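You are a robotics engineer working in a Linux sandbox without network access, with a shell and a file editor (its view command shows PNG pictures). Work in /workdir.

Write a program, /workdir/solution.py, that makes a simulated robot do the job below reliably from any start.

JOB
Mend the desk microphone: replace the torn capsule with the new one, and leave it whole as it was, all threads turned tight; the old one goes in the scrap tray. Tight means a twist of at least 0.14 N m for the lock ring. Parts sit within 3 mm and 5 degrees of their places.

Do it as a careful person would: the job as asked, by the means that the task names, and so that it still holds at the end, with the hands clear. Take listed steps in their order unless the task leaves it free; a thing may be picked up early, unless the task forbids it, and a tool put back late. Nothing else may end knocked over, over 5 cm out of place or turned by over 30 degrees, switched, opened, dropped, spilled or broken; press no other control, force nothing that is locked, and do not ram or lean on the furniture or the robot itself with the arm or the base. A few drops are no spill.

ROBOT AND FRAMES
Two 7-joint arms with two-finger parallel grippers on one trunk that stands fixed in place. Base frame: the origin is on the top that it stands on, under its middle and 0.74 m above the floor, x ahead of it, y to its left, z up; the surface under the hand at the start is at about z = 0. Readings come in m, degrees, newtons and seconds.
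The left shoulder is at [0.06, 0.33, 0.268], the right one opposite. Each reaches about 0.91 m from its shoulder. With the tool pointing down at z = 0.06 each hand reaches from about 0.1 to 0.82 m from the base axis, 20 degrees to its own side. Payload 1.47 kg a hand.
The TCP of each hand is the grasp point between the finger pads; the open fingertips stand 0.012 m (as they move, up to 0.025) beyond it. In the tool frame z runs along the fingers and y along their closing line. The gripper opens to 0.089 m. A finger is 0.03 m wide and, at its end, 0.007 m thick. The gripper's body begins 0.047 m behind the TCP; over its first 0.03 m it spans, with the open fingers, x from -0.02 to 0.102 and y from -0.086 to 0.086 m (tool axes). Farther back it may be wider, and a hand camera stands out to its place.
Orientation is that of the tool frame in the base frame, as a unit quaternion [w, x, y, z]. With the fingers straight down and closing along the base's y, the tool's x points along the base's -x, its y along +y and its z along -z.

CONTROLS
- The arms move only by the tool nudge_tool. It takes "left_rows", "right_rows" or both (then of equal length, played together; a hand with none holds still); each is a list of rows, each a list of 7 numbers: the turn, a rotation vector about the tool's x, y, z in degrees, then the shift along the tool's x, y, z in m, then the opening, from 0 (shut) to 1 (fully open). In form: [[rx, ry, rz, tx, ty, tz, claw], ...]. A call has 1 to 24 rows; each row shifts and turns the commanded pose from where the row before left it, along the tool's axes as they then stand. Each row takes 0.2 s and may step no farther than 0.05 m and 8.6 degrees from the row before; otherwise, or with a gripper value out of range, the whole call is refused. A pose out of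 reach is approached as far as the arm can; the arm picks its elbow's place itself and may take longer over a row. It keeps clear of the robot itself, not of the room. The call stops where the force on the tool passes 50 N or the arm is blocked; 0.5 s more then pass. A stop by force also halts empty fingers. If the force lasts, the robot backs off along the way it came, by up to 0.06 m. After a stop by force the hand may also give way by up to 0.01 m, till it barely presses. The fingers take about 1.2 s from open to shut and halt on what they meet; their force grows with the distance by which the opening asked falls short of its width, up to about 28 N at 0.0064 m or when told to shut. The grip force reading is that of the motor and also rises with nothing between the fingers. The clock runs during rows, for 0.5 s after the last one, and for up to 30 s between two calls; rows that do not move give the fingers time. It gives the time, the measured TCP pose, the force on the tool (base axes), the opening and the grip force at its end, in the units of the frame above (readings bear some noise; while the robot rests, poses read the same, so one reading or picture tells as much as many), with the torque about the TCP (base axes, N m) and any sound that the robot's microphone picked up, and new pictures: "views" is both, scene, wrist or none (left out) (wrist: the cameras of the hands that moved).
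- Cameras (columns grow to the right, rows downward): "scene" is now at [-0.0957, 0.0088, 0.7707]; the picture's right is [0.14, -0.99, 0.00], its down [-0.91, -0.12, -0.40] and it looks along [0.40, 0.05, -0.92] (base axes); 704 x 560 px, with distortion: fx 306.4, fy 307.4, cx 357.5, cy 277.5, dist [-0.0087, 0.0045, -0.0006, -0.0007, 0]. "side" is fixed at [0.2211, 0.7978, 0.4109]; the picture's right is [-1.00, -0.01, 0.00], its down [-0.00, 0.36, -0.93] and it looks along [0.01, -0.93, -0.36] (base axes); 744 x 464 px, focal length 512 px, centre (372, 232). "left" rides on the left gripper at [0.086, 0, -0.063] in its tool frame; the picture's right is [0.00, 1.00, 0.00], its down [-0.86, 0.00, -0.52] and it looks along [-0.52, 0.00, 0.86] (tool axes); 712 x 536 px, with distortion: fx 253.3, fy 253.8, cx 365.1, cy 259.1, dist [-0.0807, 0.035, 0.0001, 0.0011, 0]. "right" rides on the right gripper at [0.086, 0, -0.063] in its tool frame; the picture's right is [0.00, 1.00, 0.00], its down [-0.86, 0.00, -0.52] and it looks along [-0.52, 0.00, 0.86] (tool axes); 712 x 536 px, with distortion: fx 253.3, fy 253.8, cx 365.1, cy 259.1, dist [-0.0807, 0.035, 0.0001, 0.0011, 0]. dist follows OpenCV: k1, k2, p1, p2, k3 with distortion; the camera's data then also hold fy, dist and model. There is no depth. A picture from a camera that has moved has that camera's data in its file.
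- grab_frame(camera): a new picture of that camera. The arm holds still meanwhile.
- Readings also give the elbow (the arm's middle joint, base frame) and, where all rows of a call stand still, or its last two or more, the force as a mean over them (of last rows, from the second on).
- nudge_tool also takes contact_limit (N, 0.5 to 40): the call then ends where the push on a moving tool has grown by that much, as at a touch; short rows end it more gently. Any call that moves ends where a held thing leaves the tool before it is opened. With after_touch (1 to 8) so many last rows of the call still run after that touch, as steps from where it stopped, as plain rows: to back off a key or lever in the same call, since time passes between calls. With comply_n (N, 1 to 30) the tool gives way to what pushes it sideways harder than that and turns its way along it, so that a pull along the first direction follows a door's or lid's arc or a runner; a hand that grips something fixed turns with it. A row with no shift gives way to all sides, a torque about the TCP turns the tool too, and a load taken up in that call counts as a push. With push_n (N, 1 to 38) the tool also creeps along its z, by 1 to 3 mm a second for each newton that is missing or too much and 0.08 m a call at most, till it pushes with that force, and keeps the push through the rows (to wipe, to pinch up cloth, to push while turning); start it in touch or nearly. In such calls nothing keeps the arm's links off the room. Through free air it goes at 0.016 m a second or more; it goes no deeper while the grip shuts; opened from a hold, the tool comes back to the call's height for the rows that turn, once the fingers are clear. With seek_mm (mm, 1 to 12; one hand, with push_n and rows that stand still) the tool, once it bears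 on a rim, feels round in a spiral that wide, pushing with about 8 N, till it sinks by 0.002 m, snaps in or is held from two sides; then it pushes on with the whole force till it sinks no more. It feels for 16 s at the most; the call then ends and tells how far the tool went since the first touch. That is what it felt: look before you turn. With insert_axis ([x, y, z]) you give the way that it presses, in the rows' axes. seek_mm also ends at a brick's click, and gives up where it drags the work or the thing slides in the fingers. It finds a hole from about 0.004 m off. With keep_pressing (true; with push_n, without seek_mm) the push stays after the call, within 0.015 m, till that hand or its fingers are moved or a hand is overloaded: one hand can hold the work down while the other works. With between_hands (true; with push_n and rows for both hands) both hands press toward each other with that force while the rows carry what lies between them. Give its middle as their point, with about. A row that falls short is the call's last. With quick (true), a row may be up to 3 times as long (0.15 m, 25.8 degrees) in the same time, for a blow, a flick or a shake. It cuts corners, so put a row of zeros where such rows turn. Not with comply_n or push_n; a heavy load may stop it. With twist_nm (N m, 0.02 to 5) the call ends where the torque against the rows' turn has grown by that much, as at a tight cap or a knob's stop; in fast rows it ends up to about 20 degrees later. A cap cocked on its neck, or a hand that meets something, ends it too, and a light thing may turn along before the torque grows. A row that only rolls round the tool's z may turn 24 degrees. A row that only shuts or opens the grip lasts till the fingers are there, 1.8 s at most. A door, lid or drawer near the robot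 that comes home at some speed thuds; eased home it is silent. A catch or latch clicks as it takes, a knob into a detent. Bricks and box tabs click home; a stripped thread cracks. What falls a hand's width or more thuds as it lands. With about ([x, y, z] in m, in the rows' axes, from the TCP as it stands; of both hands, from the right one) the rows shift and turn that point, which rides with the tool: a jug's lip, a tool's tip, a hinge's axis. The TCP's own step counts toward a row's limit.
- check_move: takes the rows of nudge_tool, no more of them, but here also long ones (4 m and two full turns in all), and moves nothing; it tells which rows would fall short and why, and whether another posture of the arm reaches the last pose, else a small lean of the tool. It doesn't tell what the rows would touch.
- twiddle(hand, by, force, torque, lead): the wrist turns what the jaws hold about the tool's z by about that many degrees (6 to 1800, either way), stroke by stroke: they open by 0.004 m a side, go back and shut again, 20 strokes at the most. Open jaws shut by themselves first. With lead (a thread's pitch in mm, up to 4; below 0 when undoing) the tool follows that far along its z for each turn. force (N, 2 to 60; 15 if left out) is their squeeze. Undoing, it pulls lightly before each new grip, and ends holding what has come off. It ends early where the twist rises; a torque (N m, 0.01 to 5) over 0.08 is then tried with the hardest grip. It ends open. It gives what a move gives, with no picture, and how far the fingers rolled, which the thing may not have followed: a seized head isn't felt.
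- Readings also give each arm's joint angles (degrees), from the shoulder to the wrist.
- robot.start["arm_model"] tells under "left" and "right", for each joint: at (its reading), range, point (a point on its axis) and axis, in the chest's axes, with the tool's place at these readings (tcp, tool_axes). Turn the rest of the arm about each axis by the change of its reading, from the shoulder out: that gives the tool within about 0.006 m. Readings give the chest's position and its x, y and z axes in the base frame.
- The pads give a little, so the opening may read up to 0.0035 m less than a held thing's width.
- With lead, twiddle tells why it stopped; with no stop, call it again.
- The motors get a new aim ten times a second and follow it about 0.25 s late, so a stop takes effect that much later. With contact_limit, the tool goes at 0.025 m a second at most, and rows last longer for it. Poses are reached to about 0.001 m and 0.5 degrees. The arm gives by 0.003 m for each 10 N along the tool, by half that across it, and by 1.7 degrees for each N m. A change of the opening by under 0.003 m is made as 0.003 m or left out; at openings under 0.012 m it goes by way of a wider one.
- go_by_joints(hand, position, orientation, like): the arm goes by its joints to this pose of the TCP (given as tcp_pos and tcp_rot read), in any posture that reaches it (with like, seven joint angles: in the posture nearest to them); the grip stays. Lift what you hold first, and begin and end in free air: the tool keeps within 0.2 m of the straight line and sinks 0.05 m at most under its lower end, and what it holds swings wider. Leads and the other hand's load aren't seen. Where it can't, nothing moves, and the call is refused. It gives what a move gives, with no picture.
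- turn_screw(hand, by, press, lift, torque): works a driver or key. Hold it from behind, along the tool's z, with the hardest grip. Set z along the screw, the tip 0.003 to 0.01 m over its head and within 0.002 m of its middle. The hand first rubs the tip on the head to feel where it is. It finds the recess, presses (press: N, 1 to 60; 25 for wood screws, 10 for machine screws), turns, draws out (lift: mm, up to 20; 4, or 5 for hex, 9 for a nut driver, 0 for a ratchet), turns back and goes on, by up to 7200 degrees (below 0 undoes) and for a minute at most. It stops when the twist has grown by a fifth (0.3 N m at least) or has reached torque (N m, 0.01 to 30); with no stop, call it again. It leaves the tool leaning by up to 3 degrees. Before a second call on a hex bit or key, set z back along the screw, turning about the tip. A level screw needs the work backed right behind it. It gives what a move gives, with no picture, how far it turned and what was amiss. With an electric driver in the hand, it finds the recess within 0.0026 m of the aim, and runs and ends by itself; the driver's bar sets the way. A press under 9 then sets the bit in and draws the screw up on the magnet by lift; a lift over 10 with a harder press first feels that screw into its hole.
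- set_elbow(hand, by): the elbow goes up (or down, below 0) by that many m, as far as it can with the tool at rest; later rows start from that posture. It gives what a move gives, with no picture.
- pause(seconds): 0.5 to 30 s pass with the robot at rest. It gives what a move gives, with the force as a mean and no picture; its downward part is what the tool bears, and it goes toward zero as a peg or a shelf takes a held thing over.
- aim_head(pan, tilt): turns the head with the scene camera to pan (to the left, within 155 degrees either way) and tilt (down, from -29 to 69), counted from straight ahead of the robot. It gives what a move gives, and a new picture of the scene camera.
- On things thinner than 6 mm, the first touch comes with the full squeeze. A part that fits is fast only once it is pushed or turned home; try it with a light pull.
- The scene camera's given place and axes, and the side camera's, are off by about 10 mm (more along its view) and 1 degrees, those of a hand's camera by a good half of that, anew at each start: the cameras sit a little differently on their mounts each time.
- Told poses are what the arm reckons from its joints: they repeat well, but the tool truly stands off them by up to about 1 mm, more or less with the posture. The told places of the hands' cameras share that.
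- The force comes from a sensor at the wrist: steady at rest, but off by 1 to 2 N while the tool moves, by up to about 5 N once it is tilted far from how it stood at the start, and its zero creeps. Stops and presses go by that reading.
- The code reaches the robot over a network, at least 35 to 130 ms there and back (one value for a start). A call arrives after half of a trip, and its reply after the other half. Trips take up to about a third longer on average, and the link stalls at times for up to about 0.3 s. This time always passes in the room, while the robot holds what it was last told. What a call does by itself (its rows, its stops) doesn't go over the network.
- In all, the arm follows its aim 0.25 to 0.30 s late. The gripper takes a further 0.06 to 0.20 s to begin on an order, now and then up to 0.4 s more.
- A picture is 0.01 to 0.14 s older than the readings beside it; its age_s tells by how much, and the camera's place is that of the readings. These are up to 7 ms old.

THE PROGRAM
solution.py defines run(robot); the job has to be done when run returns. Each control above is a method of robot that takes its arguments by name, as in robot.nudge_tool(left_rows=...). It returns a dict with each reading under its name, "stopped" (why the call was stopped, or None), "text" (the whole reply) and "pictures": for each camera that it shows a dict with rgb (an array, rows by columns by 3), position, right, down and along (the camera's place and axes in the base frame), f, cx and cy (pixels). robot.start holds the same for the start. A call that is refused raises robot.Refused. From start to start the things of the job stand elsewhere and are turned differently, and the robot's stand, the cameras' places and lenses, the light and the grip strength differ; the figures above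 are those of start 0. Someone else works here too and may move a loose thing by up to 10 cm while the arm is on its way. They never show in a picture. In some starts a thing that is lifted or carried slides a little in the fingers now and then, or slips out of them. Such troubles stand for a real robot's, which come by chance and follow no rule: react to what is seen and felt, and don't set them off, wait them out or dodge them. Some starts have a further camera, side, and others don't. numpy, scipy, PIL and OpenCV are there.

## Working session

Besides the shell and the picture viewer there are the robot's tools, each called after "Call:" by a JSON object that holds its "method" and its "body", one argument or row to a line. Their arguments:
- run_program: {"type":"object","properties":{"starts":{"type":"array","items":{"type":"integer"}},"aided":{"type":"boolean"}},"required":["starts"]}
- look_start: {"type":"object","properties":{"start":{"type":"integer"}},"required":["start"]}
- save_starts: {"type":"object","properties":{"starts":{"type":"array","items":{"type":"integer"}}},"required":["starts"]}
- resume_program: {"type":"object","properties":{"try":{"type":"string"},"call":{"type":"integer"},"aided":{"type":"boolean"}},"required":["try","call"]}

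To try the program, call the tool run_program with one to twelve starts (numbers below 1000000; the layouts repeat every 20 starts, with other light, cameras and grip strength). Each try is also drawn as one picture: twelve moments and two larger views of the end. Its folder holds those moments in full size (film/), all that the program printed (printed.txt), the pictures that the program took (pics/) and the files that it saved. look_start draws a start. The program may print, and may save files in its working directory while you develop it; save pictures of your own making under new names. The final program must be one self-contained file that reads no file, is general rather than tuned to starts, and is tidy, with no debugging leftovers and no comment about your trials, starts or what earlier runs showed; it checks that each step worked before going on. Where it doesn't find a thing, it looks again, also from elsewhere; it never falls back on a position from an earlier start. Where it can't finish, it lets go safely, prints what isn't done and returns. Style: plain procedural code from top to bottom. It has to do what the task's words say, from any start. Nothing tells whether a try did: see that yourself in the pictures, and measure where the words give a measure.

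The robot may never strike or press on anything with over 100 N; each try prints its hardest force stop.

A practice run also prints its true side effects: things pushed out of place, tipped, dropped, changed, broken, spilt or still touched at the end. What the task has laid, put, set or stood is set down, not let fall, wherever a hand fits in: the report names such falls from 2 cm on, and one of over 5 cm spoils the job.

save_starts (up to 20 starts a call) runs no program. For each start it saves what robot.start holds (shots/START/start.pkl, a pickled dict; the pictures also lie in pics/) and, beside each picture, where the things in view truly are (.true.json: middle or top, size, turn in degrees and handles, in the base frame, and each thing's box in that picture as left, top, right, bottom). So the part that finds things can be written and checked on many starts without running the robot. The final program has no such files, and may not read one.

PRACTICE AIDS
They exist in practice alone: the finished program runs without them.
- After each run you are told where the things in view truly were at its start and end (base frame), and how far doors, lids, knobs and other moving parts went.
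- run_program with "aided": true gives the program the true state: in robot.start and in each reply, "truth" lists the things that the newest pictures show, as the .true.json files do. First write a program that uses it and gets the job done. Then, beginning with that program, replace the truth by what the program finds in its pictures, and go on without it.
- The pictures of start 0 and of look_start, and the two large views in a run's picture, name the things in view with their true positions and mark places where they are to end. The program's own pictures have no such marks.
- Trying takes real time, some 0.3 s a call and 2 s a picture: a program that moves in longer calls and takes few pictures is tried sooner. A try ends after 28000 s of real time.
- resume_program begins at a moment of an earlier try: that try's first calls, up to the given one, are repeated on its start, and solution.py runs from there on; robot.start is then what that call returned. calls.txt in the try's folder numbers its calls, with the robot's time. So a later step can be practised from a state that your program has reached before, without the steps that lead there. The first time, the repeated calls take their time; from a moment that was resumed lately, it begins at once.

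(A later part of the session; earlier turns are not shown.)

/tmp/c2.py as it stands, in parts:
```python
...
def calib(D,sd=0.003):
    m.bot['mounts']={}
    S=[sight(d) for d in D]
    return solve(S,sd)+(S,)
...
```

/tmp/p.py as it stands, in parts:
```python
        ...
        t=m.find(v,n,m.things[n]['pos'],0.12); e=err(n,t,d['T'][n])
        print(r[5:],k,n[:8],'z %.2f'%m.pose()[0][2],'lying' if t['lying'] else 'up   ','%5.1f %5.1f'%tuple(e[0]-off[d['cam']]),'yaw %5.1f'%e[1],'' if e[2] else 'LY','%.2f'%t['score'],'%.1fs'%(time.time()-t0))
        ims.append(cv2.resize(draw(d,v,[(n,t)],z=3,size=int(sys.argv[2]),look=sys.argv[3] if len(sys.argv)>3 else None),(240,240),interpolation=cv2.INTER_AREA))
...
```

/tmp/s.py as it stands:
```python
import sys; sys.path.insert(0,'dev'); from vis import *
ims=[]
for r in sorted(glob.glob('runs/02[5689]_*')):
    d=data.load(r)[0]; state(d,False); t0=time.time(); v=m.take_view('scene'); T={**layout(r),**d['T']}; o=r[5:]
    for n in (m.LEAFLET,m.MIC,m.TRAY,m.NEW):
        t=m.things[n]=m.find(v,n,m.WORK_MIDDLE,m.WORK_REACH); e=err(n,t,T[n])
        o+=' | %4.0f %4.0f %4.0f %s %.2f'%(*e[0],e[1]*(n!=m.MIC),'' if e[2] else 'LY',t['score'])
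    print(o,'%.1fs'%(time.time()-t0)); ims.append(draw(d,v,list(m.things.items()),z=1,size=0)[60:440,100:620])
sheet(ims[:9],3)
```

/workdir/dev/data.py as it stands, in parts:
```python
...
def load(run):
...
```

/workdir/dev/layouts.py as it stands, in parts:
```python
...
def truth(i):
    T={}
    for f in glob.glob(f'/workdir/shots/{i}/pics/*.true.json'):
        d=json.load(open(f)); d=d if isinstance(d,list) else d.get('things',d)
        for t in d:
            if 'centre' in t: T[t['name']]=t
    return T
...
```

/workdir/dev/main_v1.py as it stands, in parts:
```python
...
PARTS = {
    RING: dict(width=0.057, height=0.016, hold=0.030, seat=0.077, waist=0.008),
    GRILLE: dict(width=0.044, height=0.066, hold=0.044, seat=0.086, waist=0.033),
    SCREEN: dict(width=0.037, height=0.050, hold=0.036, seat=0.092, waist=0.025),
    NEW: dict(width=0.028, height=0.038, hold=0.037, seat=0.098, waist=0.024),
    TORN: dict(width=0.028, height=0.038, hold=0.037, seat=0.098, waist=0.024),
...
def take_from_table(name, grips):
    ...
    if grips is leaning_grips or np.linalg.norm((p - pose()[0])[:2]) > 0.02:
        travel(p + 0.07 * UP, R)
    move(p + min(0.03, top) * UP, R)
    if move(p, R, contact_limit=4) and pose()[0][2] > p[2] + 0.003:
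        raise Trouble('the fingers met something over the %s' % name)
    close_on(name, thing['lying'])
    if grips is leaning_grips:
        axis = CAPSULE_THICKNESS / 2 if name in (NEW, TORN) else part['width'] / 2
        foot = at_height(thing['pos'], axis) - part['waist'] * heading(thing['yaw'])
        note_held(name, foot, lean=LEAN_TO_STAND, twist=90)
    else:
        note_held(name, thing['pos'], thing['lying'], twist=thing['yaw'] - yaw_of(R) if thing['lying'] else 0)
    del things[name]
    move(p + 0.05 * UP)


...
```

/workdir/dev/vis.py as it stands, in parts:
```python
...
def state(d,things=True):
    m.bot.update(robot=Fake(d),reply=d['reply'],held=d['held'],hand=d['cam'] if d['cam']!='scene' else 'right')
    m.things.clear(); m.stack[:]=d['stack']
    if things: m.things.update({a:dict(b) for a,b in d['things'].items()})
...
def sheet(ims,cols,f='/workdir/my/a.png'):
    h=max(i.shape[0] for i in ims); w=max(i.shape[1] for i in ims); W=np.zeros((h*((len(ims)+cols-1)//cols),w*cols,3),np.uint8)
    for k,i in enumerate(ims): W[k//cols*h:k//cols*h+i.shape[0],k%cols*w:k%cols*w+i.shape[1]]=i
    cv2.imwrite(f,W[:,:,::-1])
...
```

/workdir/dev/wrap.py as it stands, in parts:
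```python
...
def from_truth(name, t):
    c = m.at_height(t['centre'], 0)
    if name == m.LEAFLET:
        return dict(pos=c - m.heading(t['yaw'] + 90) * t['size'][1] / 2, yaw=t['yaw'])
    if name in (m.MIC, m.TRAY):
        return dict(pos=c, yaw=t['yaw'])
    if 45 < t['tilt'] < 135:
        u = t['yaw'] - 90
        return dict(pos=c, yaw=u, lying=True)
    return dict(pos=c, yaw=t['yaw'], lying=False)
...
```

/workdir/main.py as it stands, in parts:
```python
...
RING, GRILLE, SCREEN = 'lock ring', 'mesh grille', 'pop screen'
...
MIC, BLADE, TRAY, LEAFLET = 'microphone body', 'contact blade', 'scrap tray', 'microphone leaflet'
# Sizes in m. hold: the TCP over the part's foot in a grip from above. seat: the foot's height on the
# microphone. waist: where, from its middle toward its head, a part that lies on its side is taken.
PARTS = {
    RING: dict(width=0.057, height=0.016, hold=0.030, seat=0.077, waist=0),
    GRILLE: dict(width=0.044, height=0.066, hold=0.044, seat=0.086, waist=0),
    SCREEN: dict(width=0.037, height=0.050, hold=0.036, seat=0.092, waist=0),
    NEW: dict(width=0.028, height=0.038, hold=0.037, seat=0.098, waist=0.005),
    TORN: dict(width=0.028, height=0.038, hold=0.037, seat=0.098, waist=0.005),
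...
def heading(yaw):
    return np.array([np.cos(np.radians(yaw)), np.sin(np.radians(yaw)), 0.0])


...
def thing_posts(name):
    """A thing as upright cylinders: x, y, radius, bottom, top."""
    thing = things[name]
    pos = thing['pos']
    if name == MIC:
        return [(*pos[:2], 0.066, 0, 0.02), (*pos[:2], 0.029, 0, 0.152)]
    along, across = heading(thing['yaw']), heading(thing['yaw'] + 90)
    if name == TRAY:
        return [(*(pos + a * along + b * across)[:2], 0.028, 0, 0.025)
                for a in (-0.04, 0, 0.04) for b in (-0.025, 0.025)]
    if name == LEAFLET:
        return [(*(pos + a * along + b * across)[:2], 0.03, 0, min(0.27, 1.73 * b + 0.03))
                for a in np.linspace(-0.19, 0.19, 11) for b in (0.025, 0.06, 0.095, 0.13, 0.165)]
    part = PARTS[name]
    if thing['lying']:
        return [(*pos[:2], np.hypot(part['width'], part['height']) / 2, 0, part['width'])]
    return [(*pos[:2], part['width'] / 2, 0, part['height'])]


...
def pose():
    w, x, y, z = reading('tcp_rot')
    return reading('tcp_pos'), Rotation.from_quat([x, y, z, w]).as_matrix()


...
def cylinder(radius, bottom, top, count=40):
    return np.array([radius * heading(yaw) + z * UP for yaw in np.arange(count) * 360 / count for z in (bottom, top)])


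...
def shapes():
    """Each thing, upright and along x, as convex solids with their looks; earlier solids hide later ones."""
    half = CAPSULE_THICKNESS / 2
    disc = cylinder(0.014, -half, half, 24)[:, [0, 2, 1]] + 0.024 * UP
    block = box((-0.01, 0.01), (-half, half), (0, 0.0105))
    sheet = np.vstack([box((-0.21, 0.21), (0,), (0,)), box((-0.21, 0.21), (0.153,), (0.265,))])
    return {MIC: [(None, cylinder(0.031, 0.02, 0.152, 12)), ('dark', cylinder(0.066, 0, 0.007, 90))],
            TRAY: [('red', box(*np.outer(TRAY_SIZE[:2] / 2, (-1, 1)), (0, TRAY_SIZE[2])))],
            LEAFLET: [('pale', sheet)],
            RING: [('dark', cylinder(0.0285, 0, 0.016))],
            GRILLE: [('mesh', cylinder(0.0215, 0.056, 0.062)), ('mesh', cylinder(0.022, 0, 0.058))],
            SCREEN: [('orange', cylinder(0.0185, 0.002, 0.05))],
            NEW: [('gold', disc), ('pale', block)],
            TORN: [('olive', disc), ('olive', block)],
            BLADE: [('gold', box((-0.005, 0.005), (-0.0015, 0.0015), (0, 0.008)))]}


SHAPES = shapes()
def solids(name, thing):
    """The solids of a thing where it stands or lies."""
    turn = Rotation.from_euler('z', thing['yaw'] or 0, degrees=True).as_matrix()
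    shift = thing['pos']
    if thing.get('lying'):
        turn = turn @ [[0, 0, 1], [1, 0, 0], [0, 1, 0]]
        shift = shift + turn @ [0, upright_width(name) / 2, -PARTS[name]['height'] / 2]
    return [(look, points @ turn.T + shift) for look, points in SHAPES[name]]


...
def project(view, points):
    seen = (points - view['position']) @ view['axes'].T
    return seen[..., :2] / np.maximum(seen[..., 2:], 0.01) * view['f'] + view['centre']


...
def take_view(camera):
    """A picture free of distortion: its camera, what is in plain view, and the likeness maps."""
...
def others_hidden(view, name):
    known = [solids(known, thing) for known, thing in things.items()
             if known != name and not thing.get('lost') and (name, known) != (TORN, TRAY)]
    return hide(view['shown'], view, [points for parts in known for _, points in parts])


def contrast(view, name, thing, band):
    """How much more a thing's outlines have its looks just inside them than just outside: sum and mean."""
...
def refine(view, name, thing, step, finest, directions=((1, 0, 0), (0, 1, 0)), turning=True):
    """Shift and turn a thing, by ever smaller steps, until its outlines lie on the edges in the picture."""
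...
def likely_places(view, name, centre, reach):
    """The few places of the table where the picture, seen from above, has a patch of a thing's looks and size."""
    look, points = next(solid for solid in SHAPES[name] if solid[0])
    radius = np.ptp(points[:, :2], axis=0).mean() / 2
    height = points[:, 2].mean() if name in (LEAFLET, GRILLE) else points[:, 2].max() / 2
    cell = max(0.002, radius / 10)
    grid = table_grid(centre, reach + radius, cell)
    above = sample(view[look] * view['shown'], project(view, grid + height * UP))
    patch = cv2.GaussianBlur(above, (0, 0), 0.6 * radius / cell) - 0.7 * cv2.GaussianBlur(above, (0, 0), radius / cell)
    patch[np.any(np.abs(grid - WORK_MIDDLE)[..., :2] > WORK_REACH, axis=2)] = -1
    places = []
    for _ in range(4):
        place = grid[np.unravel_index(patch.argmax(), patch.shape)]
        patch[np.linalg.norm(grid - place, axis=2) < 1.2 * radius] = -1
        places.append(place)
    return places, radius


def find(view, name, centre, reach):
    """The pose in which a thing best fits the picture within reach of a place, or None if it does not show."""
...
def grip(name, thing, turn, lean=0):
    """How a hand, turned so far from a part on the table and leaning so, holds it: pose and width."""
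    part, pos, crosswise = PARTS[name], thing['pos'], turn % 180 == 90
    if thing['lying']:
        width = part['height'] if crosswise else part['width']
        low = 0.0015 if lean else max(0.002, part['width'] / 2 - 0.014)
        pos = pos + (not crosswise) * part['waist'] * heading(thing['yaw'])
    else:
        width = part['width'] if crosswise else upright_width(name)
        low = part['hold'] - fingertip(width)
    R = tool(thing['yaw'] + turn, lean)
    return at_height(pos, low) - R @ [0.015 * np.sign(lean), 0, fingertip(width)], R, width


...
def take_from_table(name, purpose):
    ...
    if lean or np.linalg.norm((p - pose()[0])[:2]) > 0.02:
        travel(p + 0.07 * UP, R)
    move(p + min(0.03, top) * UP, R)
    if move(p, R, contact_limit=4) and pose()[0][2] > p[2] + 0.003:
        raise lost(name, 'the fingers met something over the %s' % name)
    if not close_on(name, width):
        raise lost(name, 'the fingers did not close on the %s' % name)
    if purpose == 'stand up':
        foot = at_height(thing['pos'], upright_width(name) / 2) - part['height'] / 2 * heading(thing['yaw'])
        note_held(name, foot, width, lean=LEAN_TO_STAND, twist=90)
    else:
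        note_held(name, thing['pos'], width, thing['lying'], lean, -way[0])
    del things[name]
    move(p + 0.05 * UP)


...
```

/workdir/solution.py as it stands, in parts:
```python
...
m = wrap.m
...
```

View /workdir/my/a.png

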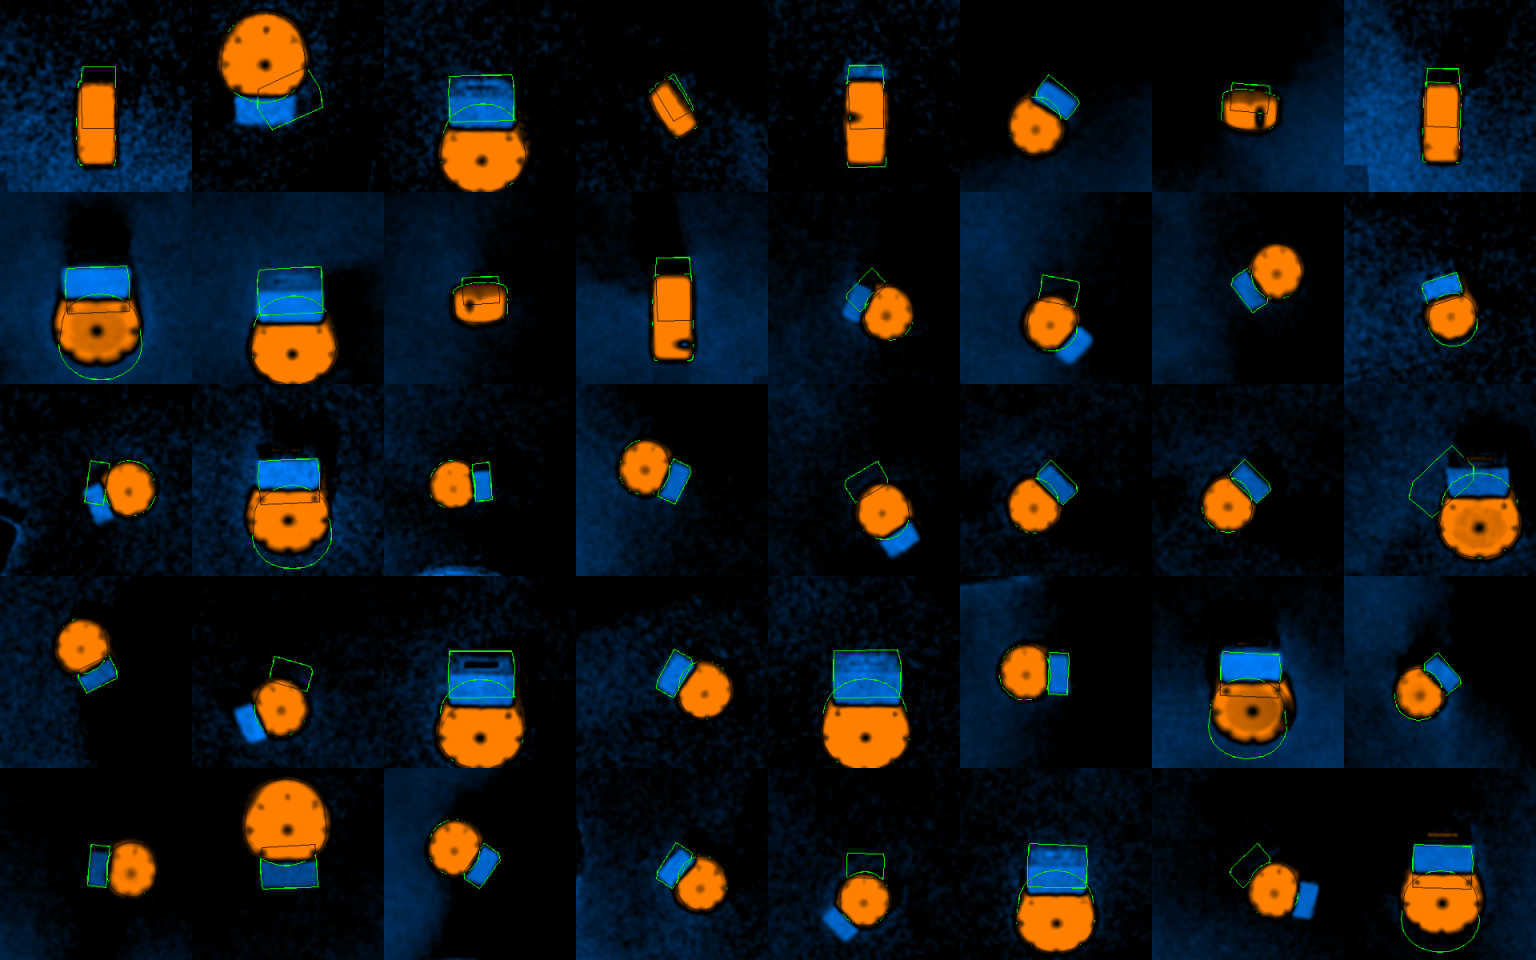

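```bash
cd /workdir && python3 - <<'E'
s=open('main.py').read()
def rep(a,b):
    global s
    assert s.count(a)==1,(a,s.count(a)); s=s.replace(a,b)
rep("""waist: where, from its middle toward its head, a part that lies on its side is taken.""","""waist: how far from its foot a part that lies on its side is taken; its pos is that point.""")
rep("seat=0.077, waist=0)","seat=0.077, waist=0.008)")
rep("seat=0.086, waist=0)","seat=0.086, waist=0.033)")
rep("seat=0.092, waist=0)","seat=0.092, waist=0.025)")
s=s.replace("waist=0.005)","waist=0.024)")
rep("np.hypot(part['width'], part['height']) / 2, 0","np.hypot(part['width'] / 2, part['waist']), 0")
rep("-PARTS[name]['height'] / 2]","-PARTS[name]['waist']]")
rep("pos = pos + (not crosswise) * part['waist'] * heading(thing['yaw'])","pos = pos + crosswise * (part['height'] / 2 - part['waist']) * heading(thing['yaw'])")
rep("- part['height'] / 2 * heading(thing['yaw'])\n","- part['waist'] * heading(thing['yaw'])\n")
rep("NEW: [('gold', disc), ('pale', block)],","NEW: [('pale', block[block[:, 1] > 0]), ('gold', disc)],")
rep("""    look, points = next(solid for solid in SHAPES[name] if solid[0])
    radius = np.ptp(points[:, :2], axis=0).mean() / 2
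    height = points[:, 2].mean() if name in (LEAFLET, GRILLE) else points[:, 2].max() / 2
""","""    look, points = SHAPES[name][-1]
    radius = np.ptp(points[:, :2], axis=0).mean() / 2
    height = points[:, 2].max() / 2
""")
open('main.py','w').write(s)
s=open('dev/wrap.py').read()
rep("return dict(pos=c, yaw=u, lying=True)","return dict(pos=c + (m.PARTS[name]['waist'] - m.PARTS[name]['height'] / 2) * m.heading(u), yaw=u, lying=True)")
open('dev/wrap.py','w').write(s)
E
python3 /tmp/p.py 'new capsule' 100 | cut -c1-70; python3 /tmp/s.py | cut -d'|' -f5 | tr '\n' ';'
```

```text
025_start0 15 new caps z 0.10 up      1.9   1.4 yaw  -0.0  0.43 0.3s
026_start10 7 new caps z 0.09 lying   0.2  -1.2 yaw   1.4  0.57 0.3s
026_start10 8 new caps z 0.09 lying   0.6   1.9 yaw   1.1  0.42 0.3s
026_start10 9 new caps z 0.22 up      1.3  -1.3 yaw  -7.8  0.32 0.2s
026_start10 17 new caps z 0.10 up     -1.1  -0.3 yaw   1.2  0.39 0.3s
026_start7 13 new caps z 0.21 lying   0.4  -0.2 yaw   0.7  0.60 0.2s
026_start7 14 new caps z 0.22 up      1.0  -1.9 yaw  -2.9  0.31 0.2s
026_start7 22 new caps z 0.10 up      1.4  -0.3 yaw   0.3  0.41 0.2s
026_start8 7 new caps z 0.09 lying  -0.9  -0.3 yaw   0.3  0.51 0.2s
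026_start8 8 new caps z 0.09 lying  -0.5  -1.0 yaw   1.2  0.45 0.3s
026_start8 9 new caps z 0.22 up      0.6   0.3 yaw   3.8  0.34 0.2s
026_start8 24 new caps z 0.10 up      1.6  -1.7 yaw   1.1  0.41 0.3s
028_start20 7 new caps z 0.21 lying   1.3   0.7 yaw   3.1  0.57 0.2s
028_start21 7 new caps z 0.21 lying   0.2   0.9 yaw   0.6  0.55 0.3s
028_start22 7 new caps z 0.22 lying   0.1   0.9 yaw  -1.2  0.56 0.2s
028_start23 7 new caps z 0.21 lying   1.6  -0.1 yaw   2.7  0.61 0.3s
028_start24 7 new caps z 0.21 lying   0.1  -0.5 yaw   1.6  0.61 0.2s
028_start24 9 new caps z 0.09 lying   0.2   0.6 yaw  -0.2  0.52 0.3s
028_start25 7 new caps z 0.21 lying   1.0   0.4 yaw  -2.0  0.67 0.2s
028_start26 7 new caps z 0.22 lying  -0.8   0.3 yaw   0.4  0.57 0.2s
028_start27 7 new caps z 0.21 lying   0.2   0.7 yaw  -0.7  0.60 0.2s
028_start28 7 new caps z 0.21 lying   0.2   0.3 yaw   0.9  0.61 0.2s
028_start28 8 new caps z 0.21 lying  -0.2   0.1 yaw   1.0  0.60 0.2s
028_start28 10 new caps z 0.09 lying   0.7  -0.0 yaw   1.9  0.47 0.3s
028_start29 7 new caps z 0.22 lying   1.4  -0.8 yaw  -3.3  0.55 0.2s
029_start30 7 new caps z 0.21 lying  -0.3  -0.2 yaw   0.5  0.62 0.2s
029_start30 9 new caps z 0.09 lying   1.4   2.1 yaw   0.5  0.44 0.3s
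029_start31 7 new caps z 0.21 lying   0.4   1.5 yaw   2.5  0.63 0.2s
029_start31 9 new caps z 0.09 lying  -1.4   2.1 yaw   0.9  0.45 0.3s
029_start32 7 new caps z 0.21 lying  -0.5   1.5 yaw  -0.7  0.58 0.2s
029_start32 9 new caps z 0.09 lying   0.6  -0.2 yaw   1.0  0.49 0.3s
029_start33 7 new caps z 0.21 lying   0.1   1.0 yaw  -2.1  0.58 0.2s
029_start34 7 new caps z 0.21 lying   0.1   0.6 yaw   2.3  0.49 0.3s
029_start34 9 new caps z 0.09 lying  -0.4  -0.1 yaw   3.4  0.50 0.3s
029_start35 7 new caps z 0.21 lying  -0.1   1.3 yaw  -1.4  0.62 0.2s
029_start36 7 new caps z 0.21 lying   1.5  -1.1 yaw   3.6  0.61 0.2s
029_start37 7 new caps z 0.21 lying   0.7   0.5 yaw  -0.2  0.58 0.2s
029_start37 9 new caps z 0.09 lying   0.6  -0.1 yaw  -1.5  0.45 0.3s
029_start38 7 new caps z 0.21 lying   0.1   0.8 yaw  -0.3  0.61 0.2s
029_start38 9 new caps z 0.09 lying  -0.3   0.2 yaw  -0.3  0.48 0.3s
029_start39 7 new caps z 0.21 lying  -0.2   2.2 yaw  -4.1  0.53 0.2s
   -6   -2    2  0.62 0.5s;   -0   22    0  0.66 0.5s;   -0    8   -2  0.79 0.5s;   27   18    0  0.65 0.5s;   -3    1    2  0.60 0.5s;    5   -3   -3  0.68 0.5s;    7    3   -0  0.65 0.5s;   -1   -7    8  0.72 0.5s;  -11    1    2  0.72 0.5s;  -16    8   86 LY 0.53 0.5s;   -8    7   -2  0.62 0.5s;    1   -9   -4  0.69 0.5s;   34    0    4  0.60 0.5s;   -6   -8  152  0.44 0.5s;   31    1    1  0.58 0.4s;  -28    7    0  0.74 0.4s;  -20   19   -0  0.71 0.5s;    5   10   -1  0.68 0.5s;  -12   14   -1  0.56 0.5s;   -6   -7   -3  0.80 0.5s;   -7   -1    2  0.66 0.5s;    8   15   -1  0.71 0.5s;    2   -8   -3  0.67 0.5s;   -1  -10    0  0.80 0.4s;
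```

```bash
cd /workdir && sed -i "s/'%5.1f %5.1f'%tuple(e\[0\]-off\[d\['cam'\]\])/'along %5.1f across %5.1f'%tuple(-np.array([1,-1])*(m.pose()[1].T@np.r_[e[0]-off[d['cam']],0])[:2])/" /tmp/p.py && python3 /tmp/p.py 'new capsule' 100 | sort -k6,7 | cut -c1-75; python3 /tmp/p.py 'lock ring,mesh grille,pop screen,torn capsule,scrap tray' 150 | cut -c1-90
```

```text
026_start10 7 new caps z 0.09 lying along  -0.8 across  -0.9 yaw   1.4  0.5
026_start10 8 new caps z 0.09 lying along  -2.0 across  -0.1 yaw   1.1  0.4
026_start8 7 new caps z 0.09 lying along   1.0 across  -0.2 yaw   0.3  0.51
026_start8 8 new caps z 0.09 lying along   0.6 across  -0.9 yaw   1.2  0.45
028_start24 9 new caps z 0.09 lying along  -0.5 across  -0.3 yaw  -0.2  0.5
028_start28 10 new caps z 0.09 lying along  -0.6 across   0.4 yaw   1.9  0.
029_start30 9 new caps z 0.09 lying along  -2.5 across  -0.1 yaw   0.5  0.4
029_start31 9 new caps z 0.09 lying along  -2.5 across  -0.1 yaw   0.9  0.4
029_start32 9 new caps z 0.09 lying along  -0.6 across  -0.1 yaw   1.0  0.4
029_start34 9 new caps z 0.09 lying along  -0.1 across   0.4 yaw   3.4  0.5
029_start37 9 new caps z 0.09 lying along   0.5 across  -0.4 yaw  -1.5  0.4
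029_start38 9 new caps z 0.09 lying along   0.3 across   0.1 yaw  -0.3  0.4
025_start0 15 new caps z 0.10 up    along  -2.2 across  -0.7 yaw  -0.0  0.4
026_start10 17 new caps z 0.10 up    along  -0.9 across  -0.7 yaw   1.2  0.
026_start7 22 new caps z 0.10 up    along  -1.2 across   0.7 yaw   0.3  0.4
026_start8 24 new caps z 0.10 up    along  -2.1 across   1.0 yaw   1.1  0.4
026_start7 13 new caps z 0.21 lying along  -0.4 across  -0.2 yaw   0.7  0.6
028_start20 7 new caps z 0.21 lying along  -1.5 across  -0.3 yaw   3.1  0.5
028_start21 7 new caps z 0.21 lying along  -0.8 across  -0.4 yaw   0.6  0.5
028_start23 7 new caps z 0.21 lying along  -1.1 across   1.2 yaw   2.7  0.6
028_start24 7 new caps z 0.21 lying along  -0.5 across   0.1 yaw   1.6  0.6
028_start25 7 new caps z 0.21 lying along  -1.0 across   0.3 yaw  -2.0  0.6
028_start27 7 new caps z 0.21 lying along  -0.8 across  -0.1 yaw  -0.7  0.6
028_start28 7 new caps z 0.21 lying along  -0.4 across   0.1 yaw   0.9  0.6
028_start28 8 new caps z 0.21 lying along  -0.0 across  -0.2 yaw   1.0  0.6
029_start30 7 new caps z 0.21 lying along  -0.0 across   0.3 yaw   0.5  0.6
029_start31 7 new caps z 0.21 lying along  -1.6 across  -0.2 yaw   2.5  0.6
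029_start32 7 new caps z 0.21 lying along  -1.1 across  -1.1 yaw  -0.7  0.5
029_start33 7 new caps z 0.21 lying along  -0.2 across  -1.0 yaw  -2.1  0.5
029_start34 7 new caps z 0.21 lying along  -0.2 across  -0.5 yaw   2.3  0.4
029_start35 7 new caps z 0.21 lying along  -1.1 across  -0.6 yaw  -1.4  0.6
029_start36 7 new caps z 0.21 lying along  -1.0 across   1.6 yaw   3.6  0.6
029_start37 7 new caps z 0.21 lying along  -0.7 across   0.6 yaw  -0.2  0.5
029_start38 7 new caps z 0.21 lying along  -0.5 across  -0.6 yaw  -0.3  0.6
029_start39 7 new caps z 0.21 lying along  -2.2 across  -0.4 yaw  -4.1  0.5
028_start22 7 new caps z 0.22 lying along  -0.2 across  -0.9 yaw  -1.2  0.5
028_start26 7 new caps z 0.22 lying along   0.3 across  -0.8 yaw   0.4  0.5
028_start29 7 new caps z 0.22 lying along  -1.0 across   1.3 yaw  -3.3  0.5
026_start10 9 new caps z 0.22 up    along  -1.8 across  -0.6 yaw  -7.8  0.3
026_start7 14 new caps z 0.22 up    along  -2.1 across  -0.3 yaw  -2.9  0.3
026_start8 9 new caps z 0.22 up    along  -0.5 across   0.4 yaw   3.8  0.34
025_start0 14 scrap tr z 0.21 up    along  -0.5 across   1.4 yaw   0.6  0.90 0.1s
025_start0 17 pop scre z 0.12 up    along  -0.6 across   0.2 yaw  94.0  0.47 0.2s
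025_start0 19 mesh gri z 0.13 up    along  -2.7 across   2.1 yaw -35.0  0.16 0.2s
025_start0 24 lock rin z 0.08 up    along  -2.6 across   0.1 yaw  62.0  0.31 0.2s
026_start10 15 scrap tr z 0.22 up    along   1.6 across  -0.4 yaw  -0.4  0.72 0.1s
026_start10 16 scrap tr z 0.22 up    along   1.4 across  -0.3 yaw  -0.2  0.72 0.1s
026_start10 20 pop scre z 0.11 up    along   0.1 across  -0.6 yaw 123.0  0.47 0.1s
026_start10 22 mesh gri z 0.13 lying along   1.3 across   1.5 yaw  55.0 LY 0.14 0.2s
026_start10 24 lock rin z 0.08 up    along  -1.6 across  -0.8 yaw  67.0  0.25 0.2s
026_start7 20 scrap tr z 0.22 up    along   0.8 across   0.8 yaw   0.1  0.88 0.1s
026_start7 21 scrap tr z 0.22 up    along   1.3 across   0.8 yaw   0.2  0.87 0.1s
026_start7 25 pop scre z 0.11 up    along  -3.2 across  -1.0 yaw  18.0  0.40 0.1s
026_start7 27 mesh gri z 0.13 lying along   9.5 across   6.4 yaw -71.3 LY 0.18 0.3s
026_start7 29 lock rin z 0.08 up    along  -2.3 across   0.8 yaw  53.0  0.35 0.2s
026_start8 21 torn cap z 0.10 up    along  -2.5 across  -2.0 yaw  -0.3  0.56 0.2s
026_start8 22 scrap tr z 0.21 up    along  -1.2 across  -3.1 yaw   0.1  0.75 0.1s
026_start8 23 scrap tr z 0.22 up    along  -1.6 across  -3.4 yaw   0.1  0.76 0.1s
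026_start8 27 pop scre z 0.11 up    along  -3.0 across  -0.4 yaw  78.0  0.44 0.1s
026_start8 29 mesh gri z 0.13 up    along  -2.5 across  -1.1 yaw  70.0  0.19 0.3s
026_start8 31 lock rin z 0.08 up    along  -0.8 across   0.0 yaw  64.0  0.34 0.2s
028_start20 8 scrap tr z 0.22 up    along   0.2 across   1.8 yaw   0.5  0.82 0.1s
028_start21 8 scrap tr z 0.21 up    along  -0.3 across   1.5 yaw   0.4  0.84 0.1s
028_start22 8 scrap tr z 0.21 up    along  -0.4 across   1.4 yaw  -0.2  0.86 0.1s
028_start23 8 scrap tr z 0.21 up    along   0.2 across  -0.4 yaw   0.3  0.79 0.1s
028_start24 8 scrap tr z 0.21 up    along   1.1 across   0.6 yaw   0.2  0.76 0.1s
028_start25 8 scrap tr z 0.21 up    along   0.8 across   0.4 yaw   0.4  0.80 0.1s
028_start26 8 scrap tr z 0.21 up    along   0.0 across   2.0 yaw   0.4  0.80 0.1s
028_start27 8 scrap tr z 0.22 up    along   0.3 across   0.5 yaw   0.2  0.89 0.1s
028_start28 9 scrap tr z 0.21 up    along  -1.4 across   2.5 yaw   1.5  0.65 0.1s
028_start29 8 scrap tr z 0.22 up    along   0.4 across   1.9 yaw   0.1  0.82 0.1s
029_start30 8 scrap tr z 0.21 up    along   1.5 across   0.2 yaw  -0.2  0.79 0.1s
029_start31 8 scrap tr z 0.22 up    along  -0.3 across   0.8 yaw   0.4  0.84 0.1s
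029_start32 8 scrap tr z 0.21 up    along   1.2 across  -0.1 yaw  -0.3  0.82 0.1s
029_start33 8 scrap tr z 0.21 up    along   0.7 across   2.0 yaw  -0.2  0.75 0.1s
029_start34 8 scrap tr z 0.21 up    along  -0.5 across   1.7 yaw   0.4  0.79 0.1s
029_start35 8 scrap tr z 0.22 up    along  -0.1 across   1.5 yaw  -0.4  0.85 0.1s
029_start36 8 scrap tr z 0.21 up    along   1.0 across   1.3 yaw   0.4  0.82 0.1s
029_start37 8 scrap tr z 0.21 up    along   0.3 across   1.6 yaw  -0.1  0.83 0.1s
029_start38 8 scrap tr z 0.21 up    along  -1.3 across   1.4 yaw  -0.4  0.78 0.1s
029_start39 8 scrap tr z 0.21 up    along   0.5 across   2.5 yaw   0.3  0.69 0.1s
```

View /workdir/my/a.png

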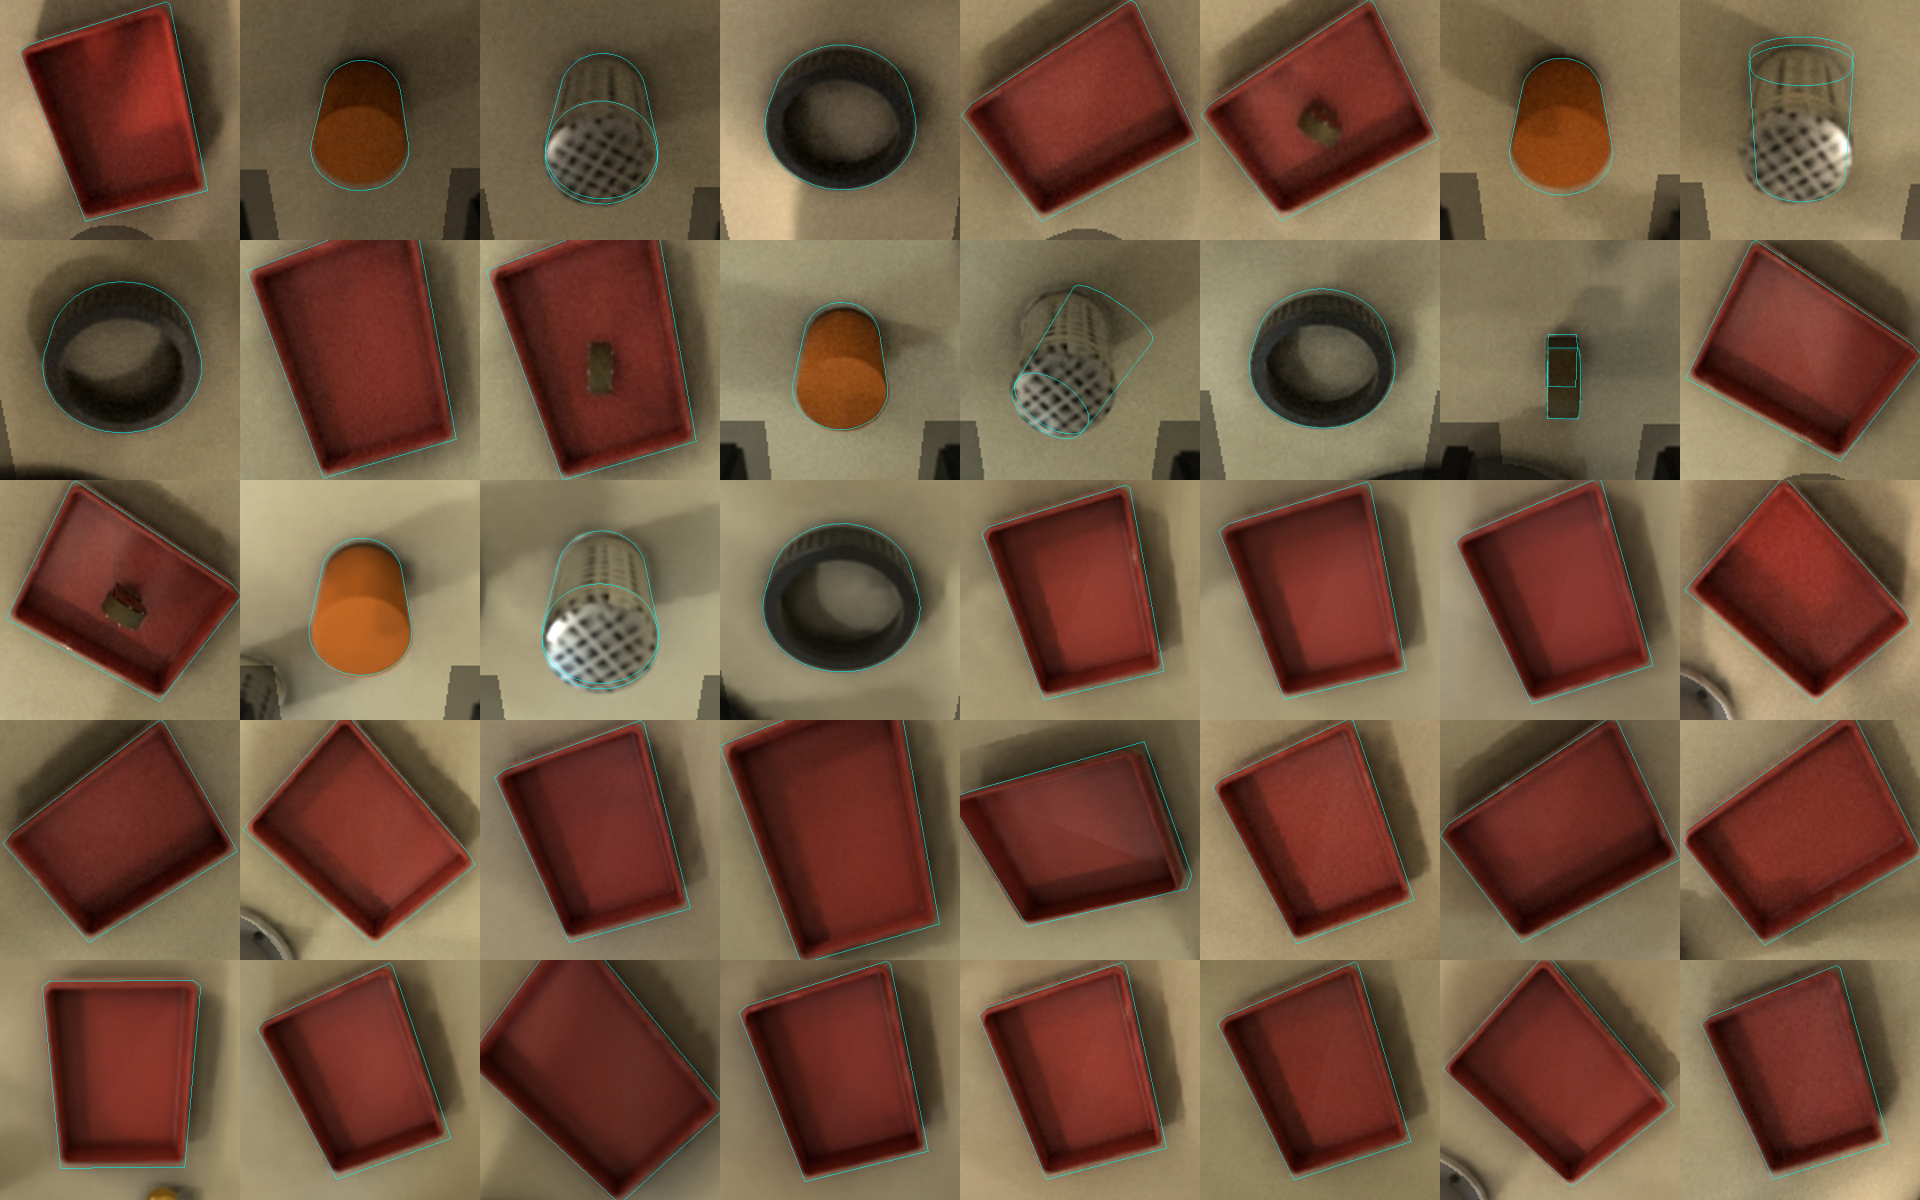

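```bash
cd /workdir && python3 - <<'E'
import sys; sys.path.insert(0,'dev'); from vis import *
import json
D=data.load('runs/026_start7')
for n,t in D[-1]['T'].items(): print(n,{k:v for k,v in t.items() if k in('centre','size','foot_top_z','yaw','tilt')})
ims=[]
for i in range(20):
    s=pickle.load(open(f'shots/{i}/start.pkl','rb'))
    if 'side' not in s['pictures']: continue
    p=s['pictures']['side']; c=np.array(layouts.truth(i)[m.MIC]['centre']); c[2]=.05
    v=dict(position=np.array(p['position']),axes=np.array([p[a] for a in('right','down','along')]),f=p['f'],centre=np.array([p['cx'],p['cy']]))
    u=m.project(v,c).astype(int); print(i,np.linalg.norm(c-v['position']).round(2),v['position'],end='; ')
    im=p['rgb'][max(0,u[1]-80):u[1]+80,max(0,u[0]-80):u[0]+80]
    ims.append(cv2.resize((255*(im/255)**.6).astype(np.uint8),None,fx=3,fy=3,interpolation=cv2.INTER_CUBIC))
sheet(ims[:6],3)
E
```

```text
microphone body {'centre': [0.268, 0.094, 0.053], 'tilt': 0, 'size': [0.132, 0.132, 0.106], 'yaw': -72.0, 'foot_top_z': [0.0, 0.106]}
mesh grille {'centre': [0.269, 0.094, 0.119], 'tilt': 0, 'size': [0.049, 0.049, 0.066], 'yaw': -76.0, 'foot_top_z': [0.086, 0.152]}
new capsule {'centre': [0.268, 0.094, 0.117], 'tilt': 0, 'size': [0.028, 0.014, 0.038], 'yaw': -72.0, 'foot_top_z': [0.098, 0.136]}
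lock ring {'centre': [0.268, 0.095, 0.194], 'tilt': 0, 'size': [0.057, 0.057, 0.016], 'yaw': -60.0, 'foot_top_z': [0.186, 0.202]}
scrap tray {'centre': [0.276, 0.383, 0.013], 'tilt': 0, 'size': [0.12, 0.09, 0.025], 'yaw': -90.0, 'foot_top_z': [0.0, 0.025]}
microphone leaflet {'centre': [0.484, 0.141, 0.133], 'tilt': 0, 'size': [0.42, 0.193, 0.265], 'yaw': -90.0, 'foot_top_z': [0.0, 0.265]}
0 0.82 [0.2211 0.7978 0.4109]; 1 0.88 [0.2476 0.8256 0.3996]; 2 0.88 [0.5376 0.6614 0.5091]; 3 1.32 [-0.5673  0.9753  0.4167]; 4 0.94 [0.1589 0.6835 0.5103]; 5 2.16 [-0.5903  1.908   0.8079]; 6 0.91 [0.5307 0.6844 0.4488]; 7 0.93 [0.4037 0.92   0.45  ]; 8 0.84 [-0.5326 -0.3143  0.3809]; 9 0.87 [0.4503 0.73   0.4077]; 10 1.77 [0.4174 1.5581 0.442 ]; 11 0.84 [0.5982 0.6852 0.4388]; 12 0.85 [-0.4176 -0.3911  0.4926]; 13 0.92 [0.1982 0.7135 0.528 ]; 14 0.85 [-0.5431 -0.2396  0.4099]; 15 0.83 [ 0.2308 -0.7325  0.4705]; 16 0.94 [0.5067 0.7052 0.3814]; 17 0.97 [0.2318 0.881  0.3511]; 18 1.22 [0.4687 1.1813 0.4721]; 19 1.7 [-0.2474  1.4948  0.4339]; 
```

View /workdir/my/a.png

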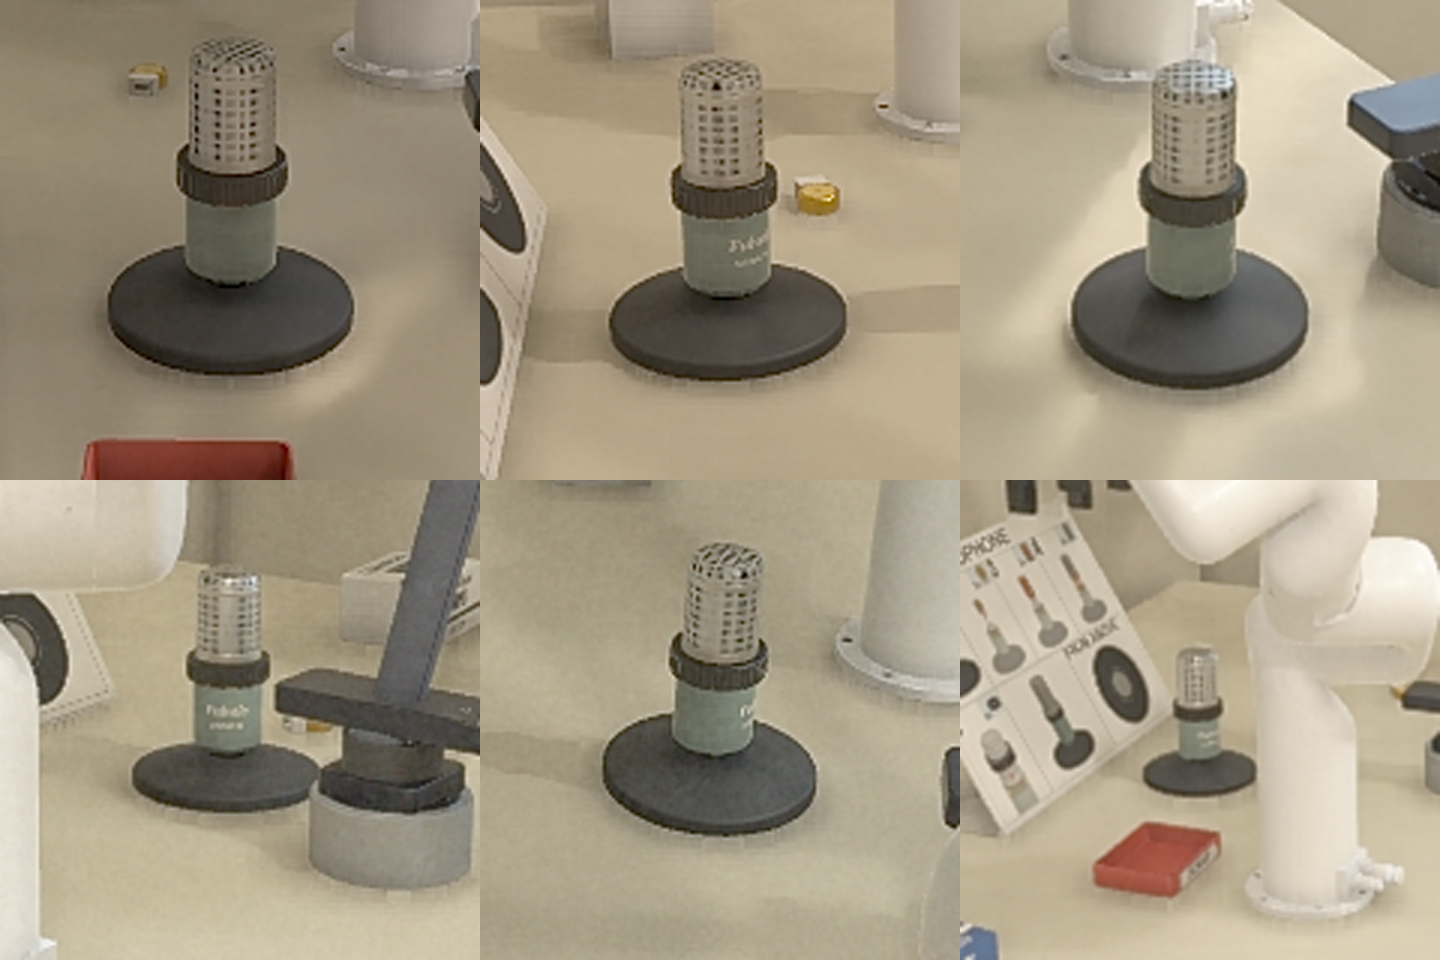

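```bash
cd /workdir && cat > /tmp/c4.py <<'E'
import sys; sys.path.insert(0,'dev'); sys.path.insert(0,'/tmp'); from vis import *; from c2 import calib
r0,r1,z0,z1=map(float,sys.argv[1:5])
m.SHAPES[m.MIC][1]=('dark',np.vstack([m.cylinder(r0,z0,z0,90),m.cylinder(r1,z1,z1,90)]))
E=[];C=[];res=[]
for r in sorted(glob.glob('runs/02[689]_*')):
    D=data.load(r); x,rs,S=calib(D[1:7]); h=D[1]['cam']; m.bot['mounts']={h:x[:6]}; off=1000*(x[6:]-D[1]['T'][m.MIC]['centre'][:2]); res.append(rs[:,:2].std()*.4)
    for d in D[7:(10 if '026' in r else 20)]:
        if d['cam']!=h: continue
        state(d); v=m.take_view(h); p,R=m.pose(); mic=np.r_[x[6:],0]
        if d['tag']==m.NEW:
            t=m.find(v,m.NEW,m.things[m.NEW]['pos'],0.12); e=err(m.NEW,t,d['T'][m.NEW])
            C.append((p[2],-(R.T@np.r_[e[0]-off,0])[0]))
        u=m.project(v,m.solids(m.MIC,dict(pos=mic,yaw=0))[1][1])
        if p[2]>.2 and u.min()>10 and u[:,0].max()<700 and u[:,1].max()<520:
            v2=dict(v,shown=m.others_hidden(v,m.MIC)); t=m.refine(v2,m.MIC,dict(pos=mic,yaw=0),.001,.02,turning=False); sc=m.contrast(v2,m.MIC,t,1.5)[1]
            if sc>.22: E.append((*(R.T@(mic-p))[:2]*1000,*(R.T@(t['pos']-mic))[:2]*1000))
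E=np.array(E); C=np.array(C)
if len(sys.argv)>5: print(E.round(1))
print(sys.argv[1:5],'n',len(E),'scale %% x %.2f y %.2f'%tuple(100*(E[:,2:]*E[:,:2]).sum(0)/(E[:,:2]**2).sum(0)),'mean',E[:,2:].mean(0).round(2),'| along hover %.2f sd %.2f close %.2f sd %.2f'%(C[C[:,0]>.2,1].mean(),C[C[:,0]>.2,1].std(),C[C[:,0]<.2,1].mean(),C[C[:,0]<.2,1].std()),'res %.3f'%np.mean(res))
E
python3 /tmp/c4.py .066 .066 0 .007 v & python3 /tmp/c4.py .0655 .0655 0.002 .005; wait
```

```text
[[-212.3   35.9    0.3    0.2]
 [   4.8 -298.9    1.1   -1.3]
 [-248.9   -5.4   -0.1   -1.7]
 [-129.4  219.3    0.7    1.1]
 [-214.6   76.3   -0.5    0.2]
 [ -92.6  174.     1.7    0.8]
 [-194.9   89.3    0.7   -0.2]
 [-234.7   83.6   -0.4   -2.2]]
['.066', '.066', '0', '.007'] n 8 scale % x -0.08 y 0.33 mean [ 0.44 -0.37] | along hover -0.77 sd 0.60 close -0.60 sd 1.14 res 0.149
['.0655', '.0655', '0.002', '.005'] n 5 scale % x -2.18 y -2.68 mean [ 4.85 -1.76] | along hover -1.24 sd 1.03 close -1.68 sd 1.42 res 0.153
```

```bash
cd /workdir && python3 /tmp/c4.py .066 .066 0 .010 v & (cd /workdir; python3 /tmp/c4.py .066 .0655 0 .010 v); wait
```

```text
[[-212.3   35.9   -0.3    0.3]
 [   4.8 -298.9    0.9   -0.6]
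 [-248.9   -5.4   -1.2   -1.8]
 [-129.4  219.3   -0.2    0.9]
 [-214.6   76.3   -1.4    0.2]
 [ -92.6  173.9    1.1    0.6]
 [-195.    89.3    1.     0.3]
 [-234.7   83.6   -1.3   -2.1]]
['.066', '.0655', '0', '.010'] n 8 scale % x 0.26 y 0.19 mean [-0.17 -0.27] | along hover -0.23 sd 0.60 close 0.58 sd 0.99 res 0.136
[[   4.8 -298.8    0.8   -2.1]
 [-129.4  219.3   -1.1    2.5]
 [-214.6   76.3   -2.8    0.4]
 [ -92.7  174.     0.6    1.4]
 [-114.1 -202.7   -1.3   -1.2]
 [-194.9   89.3   -0.8    0.6]]
['.066', '.066', '0', '.010'] n 6 scale % x 0.82 y 0.79 mean [-0.78  0.26] | along hover 0.14 sd 0.59 close 1.28 sd 0.46 res 0.146
```

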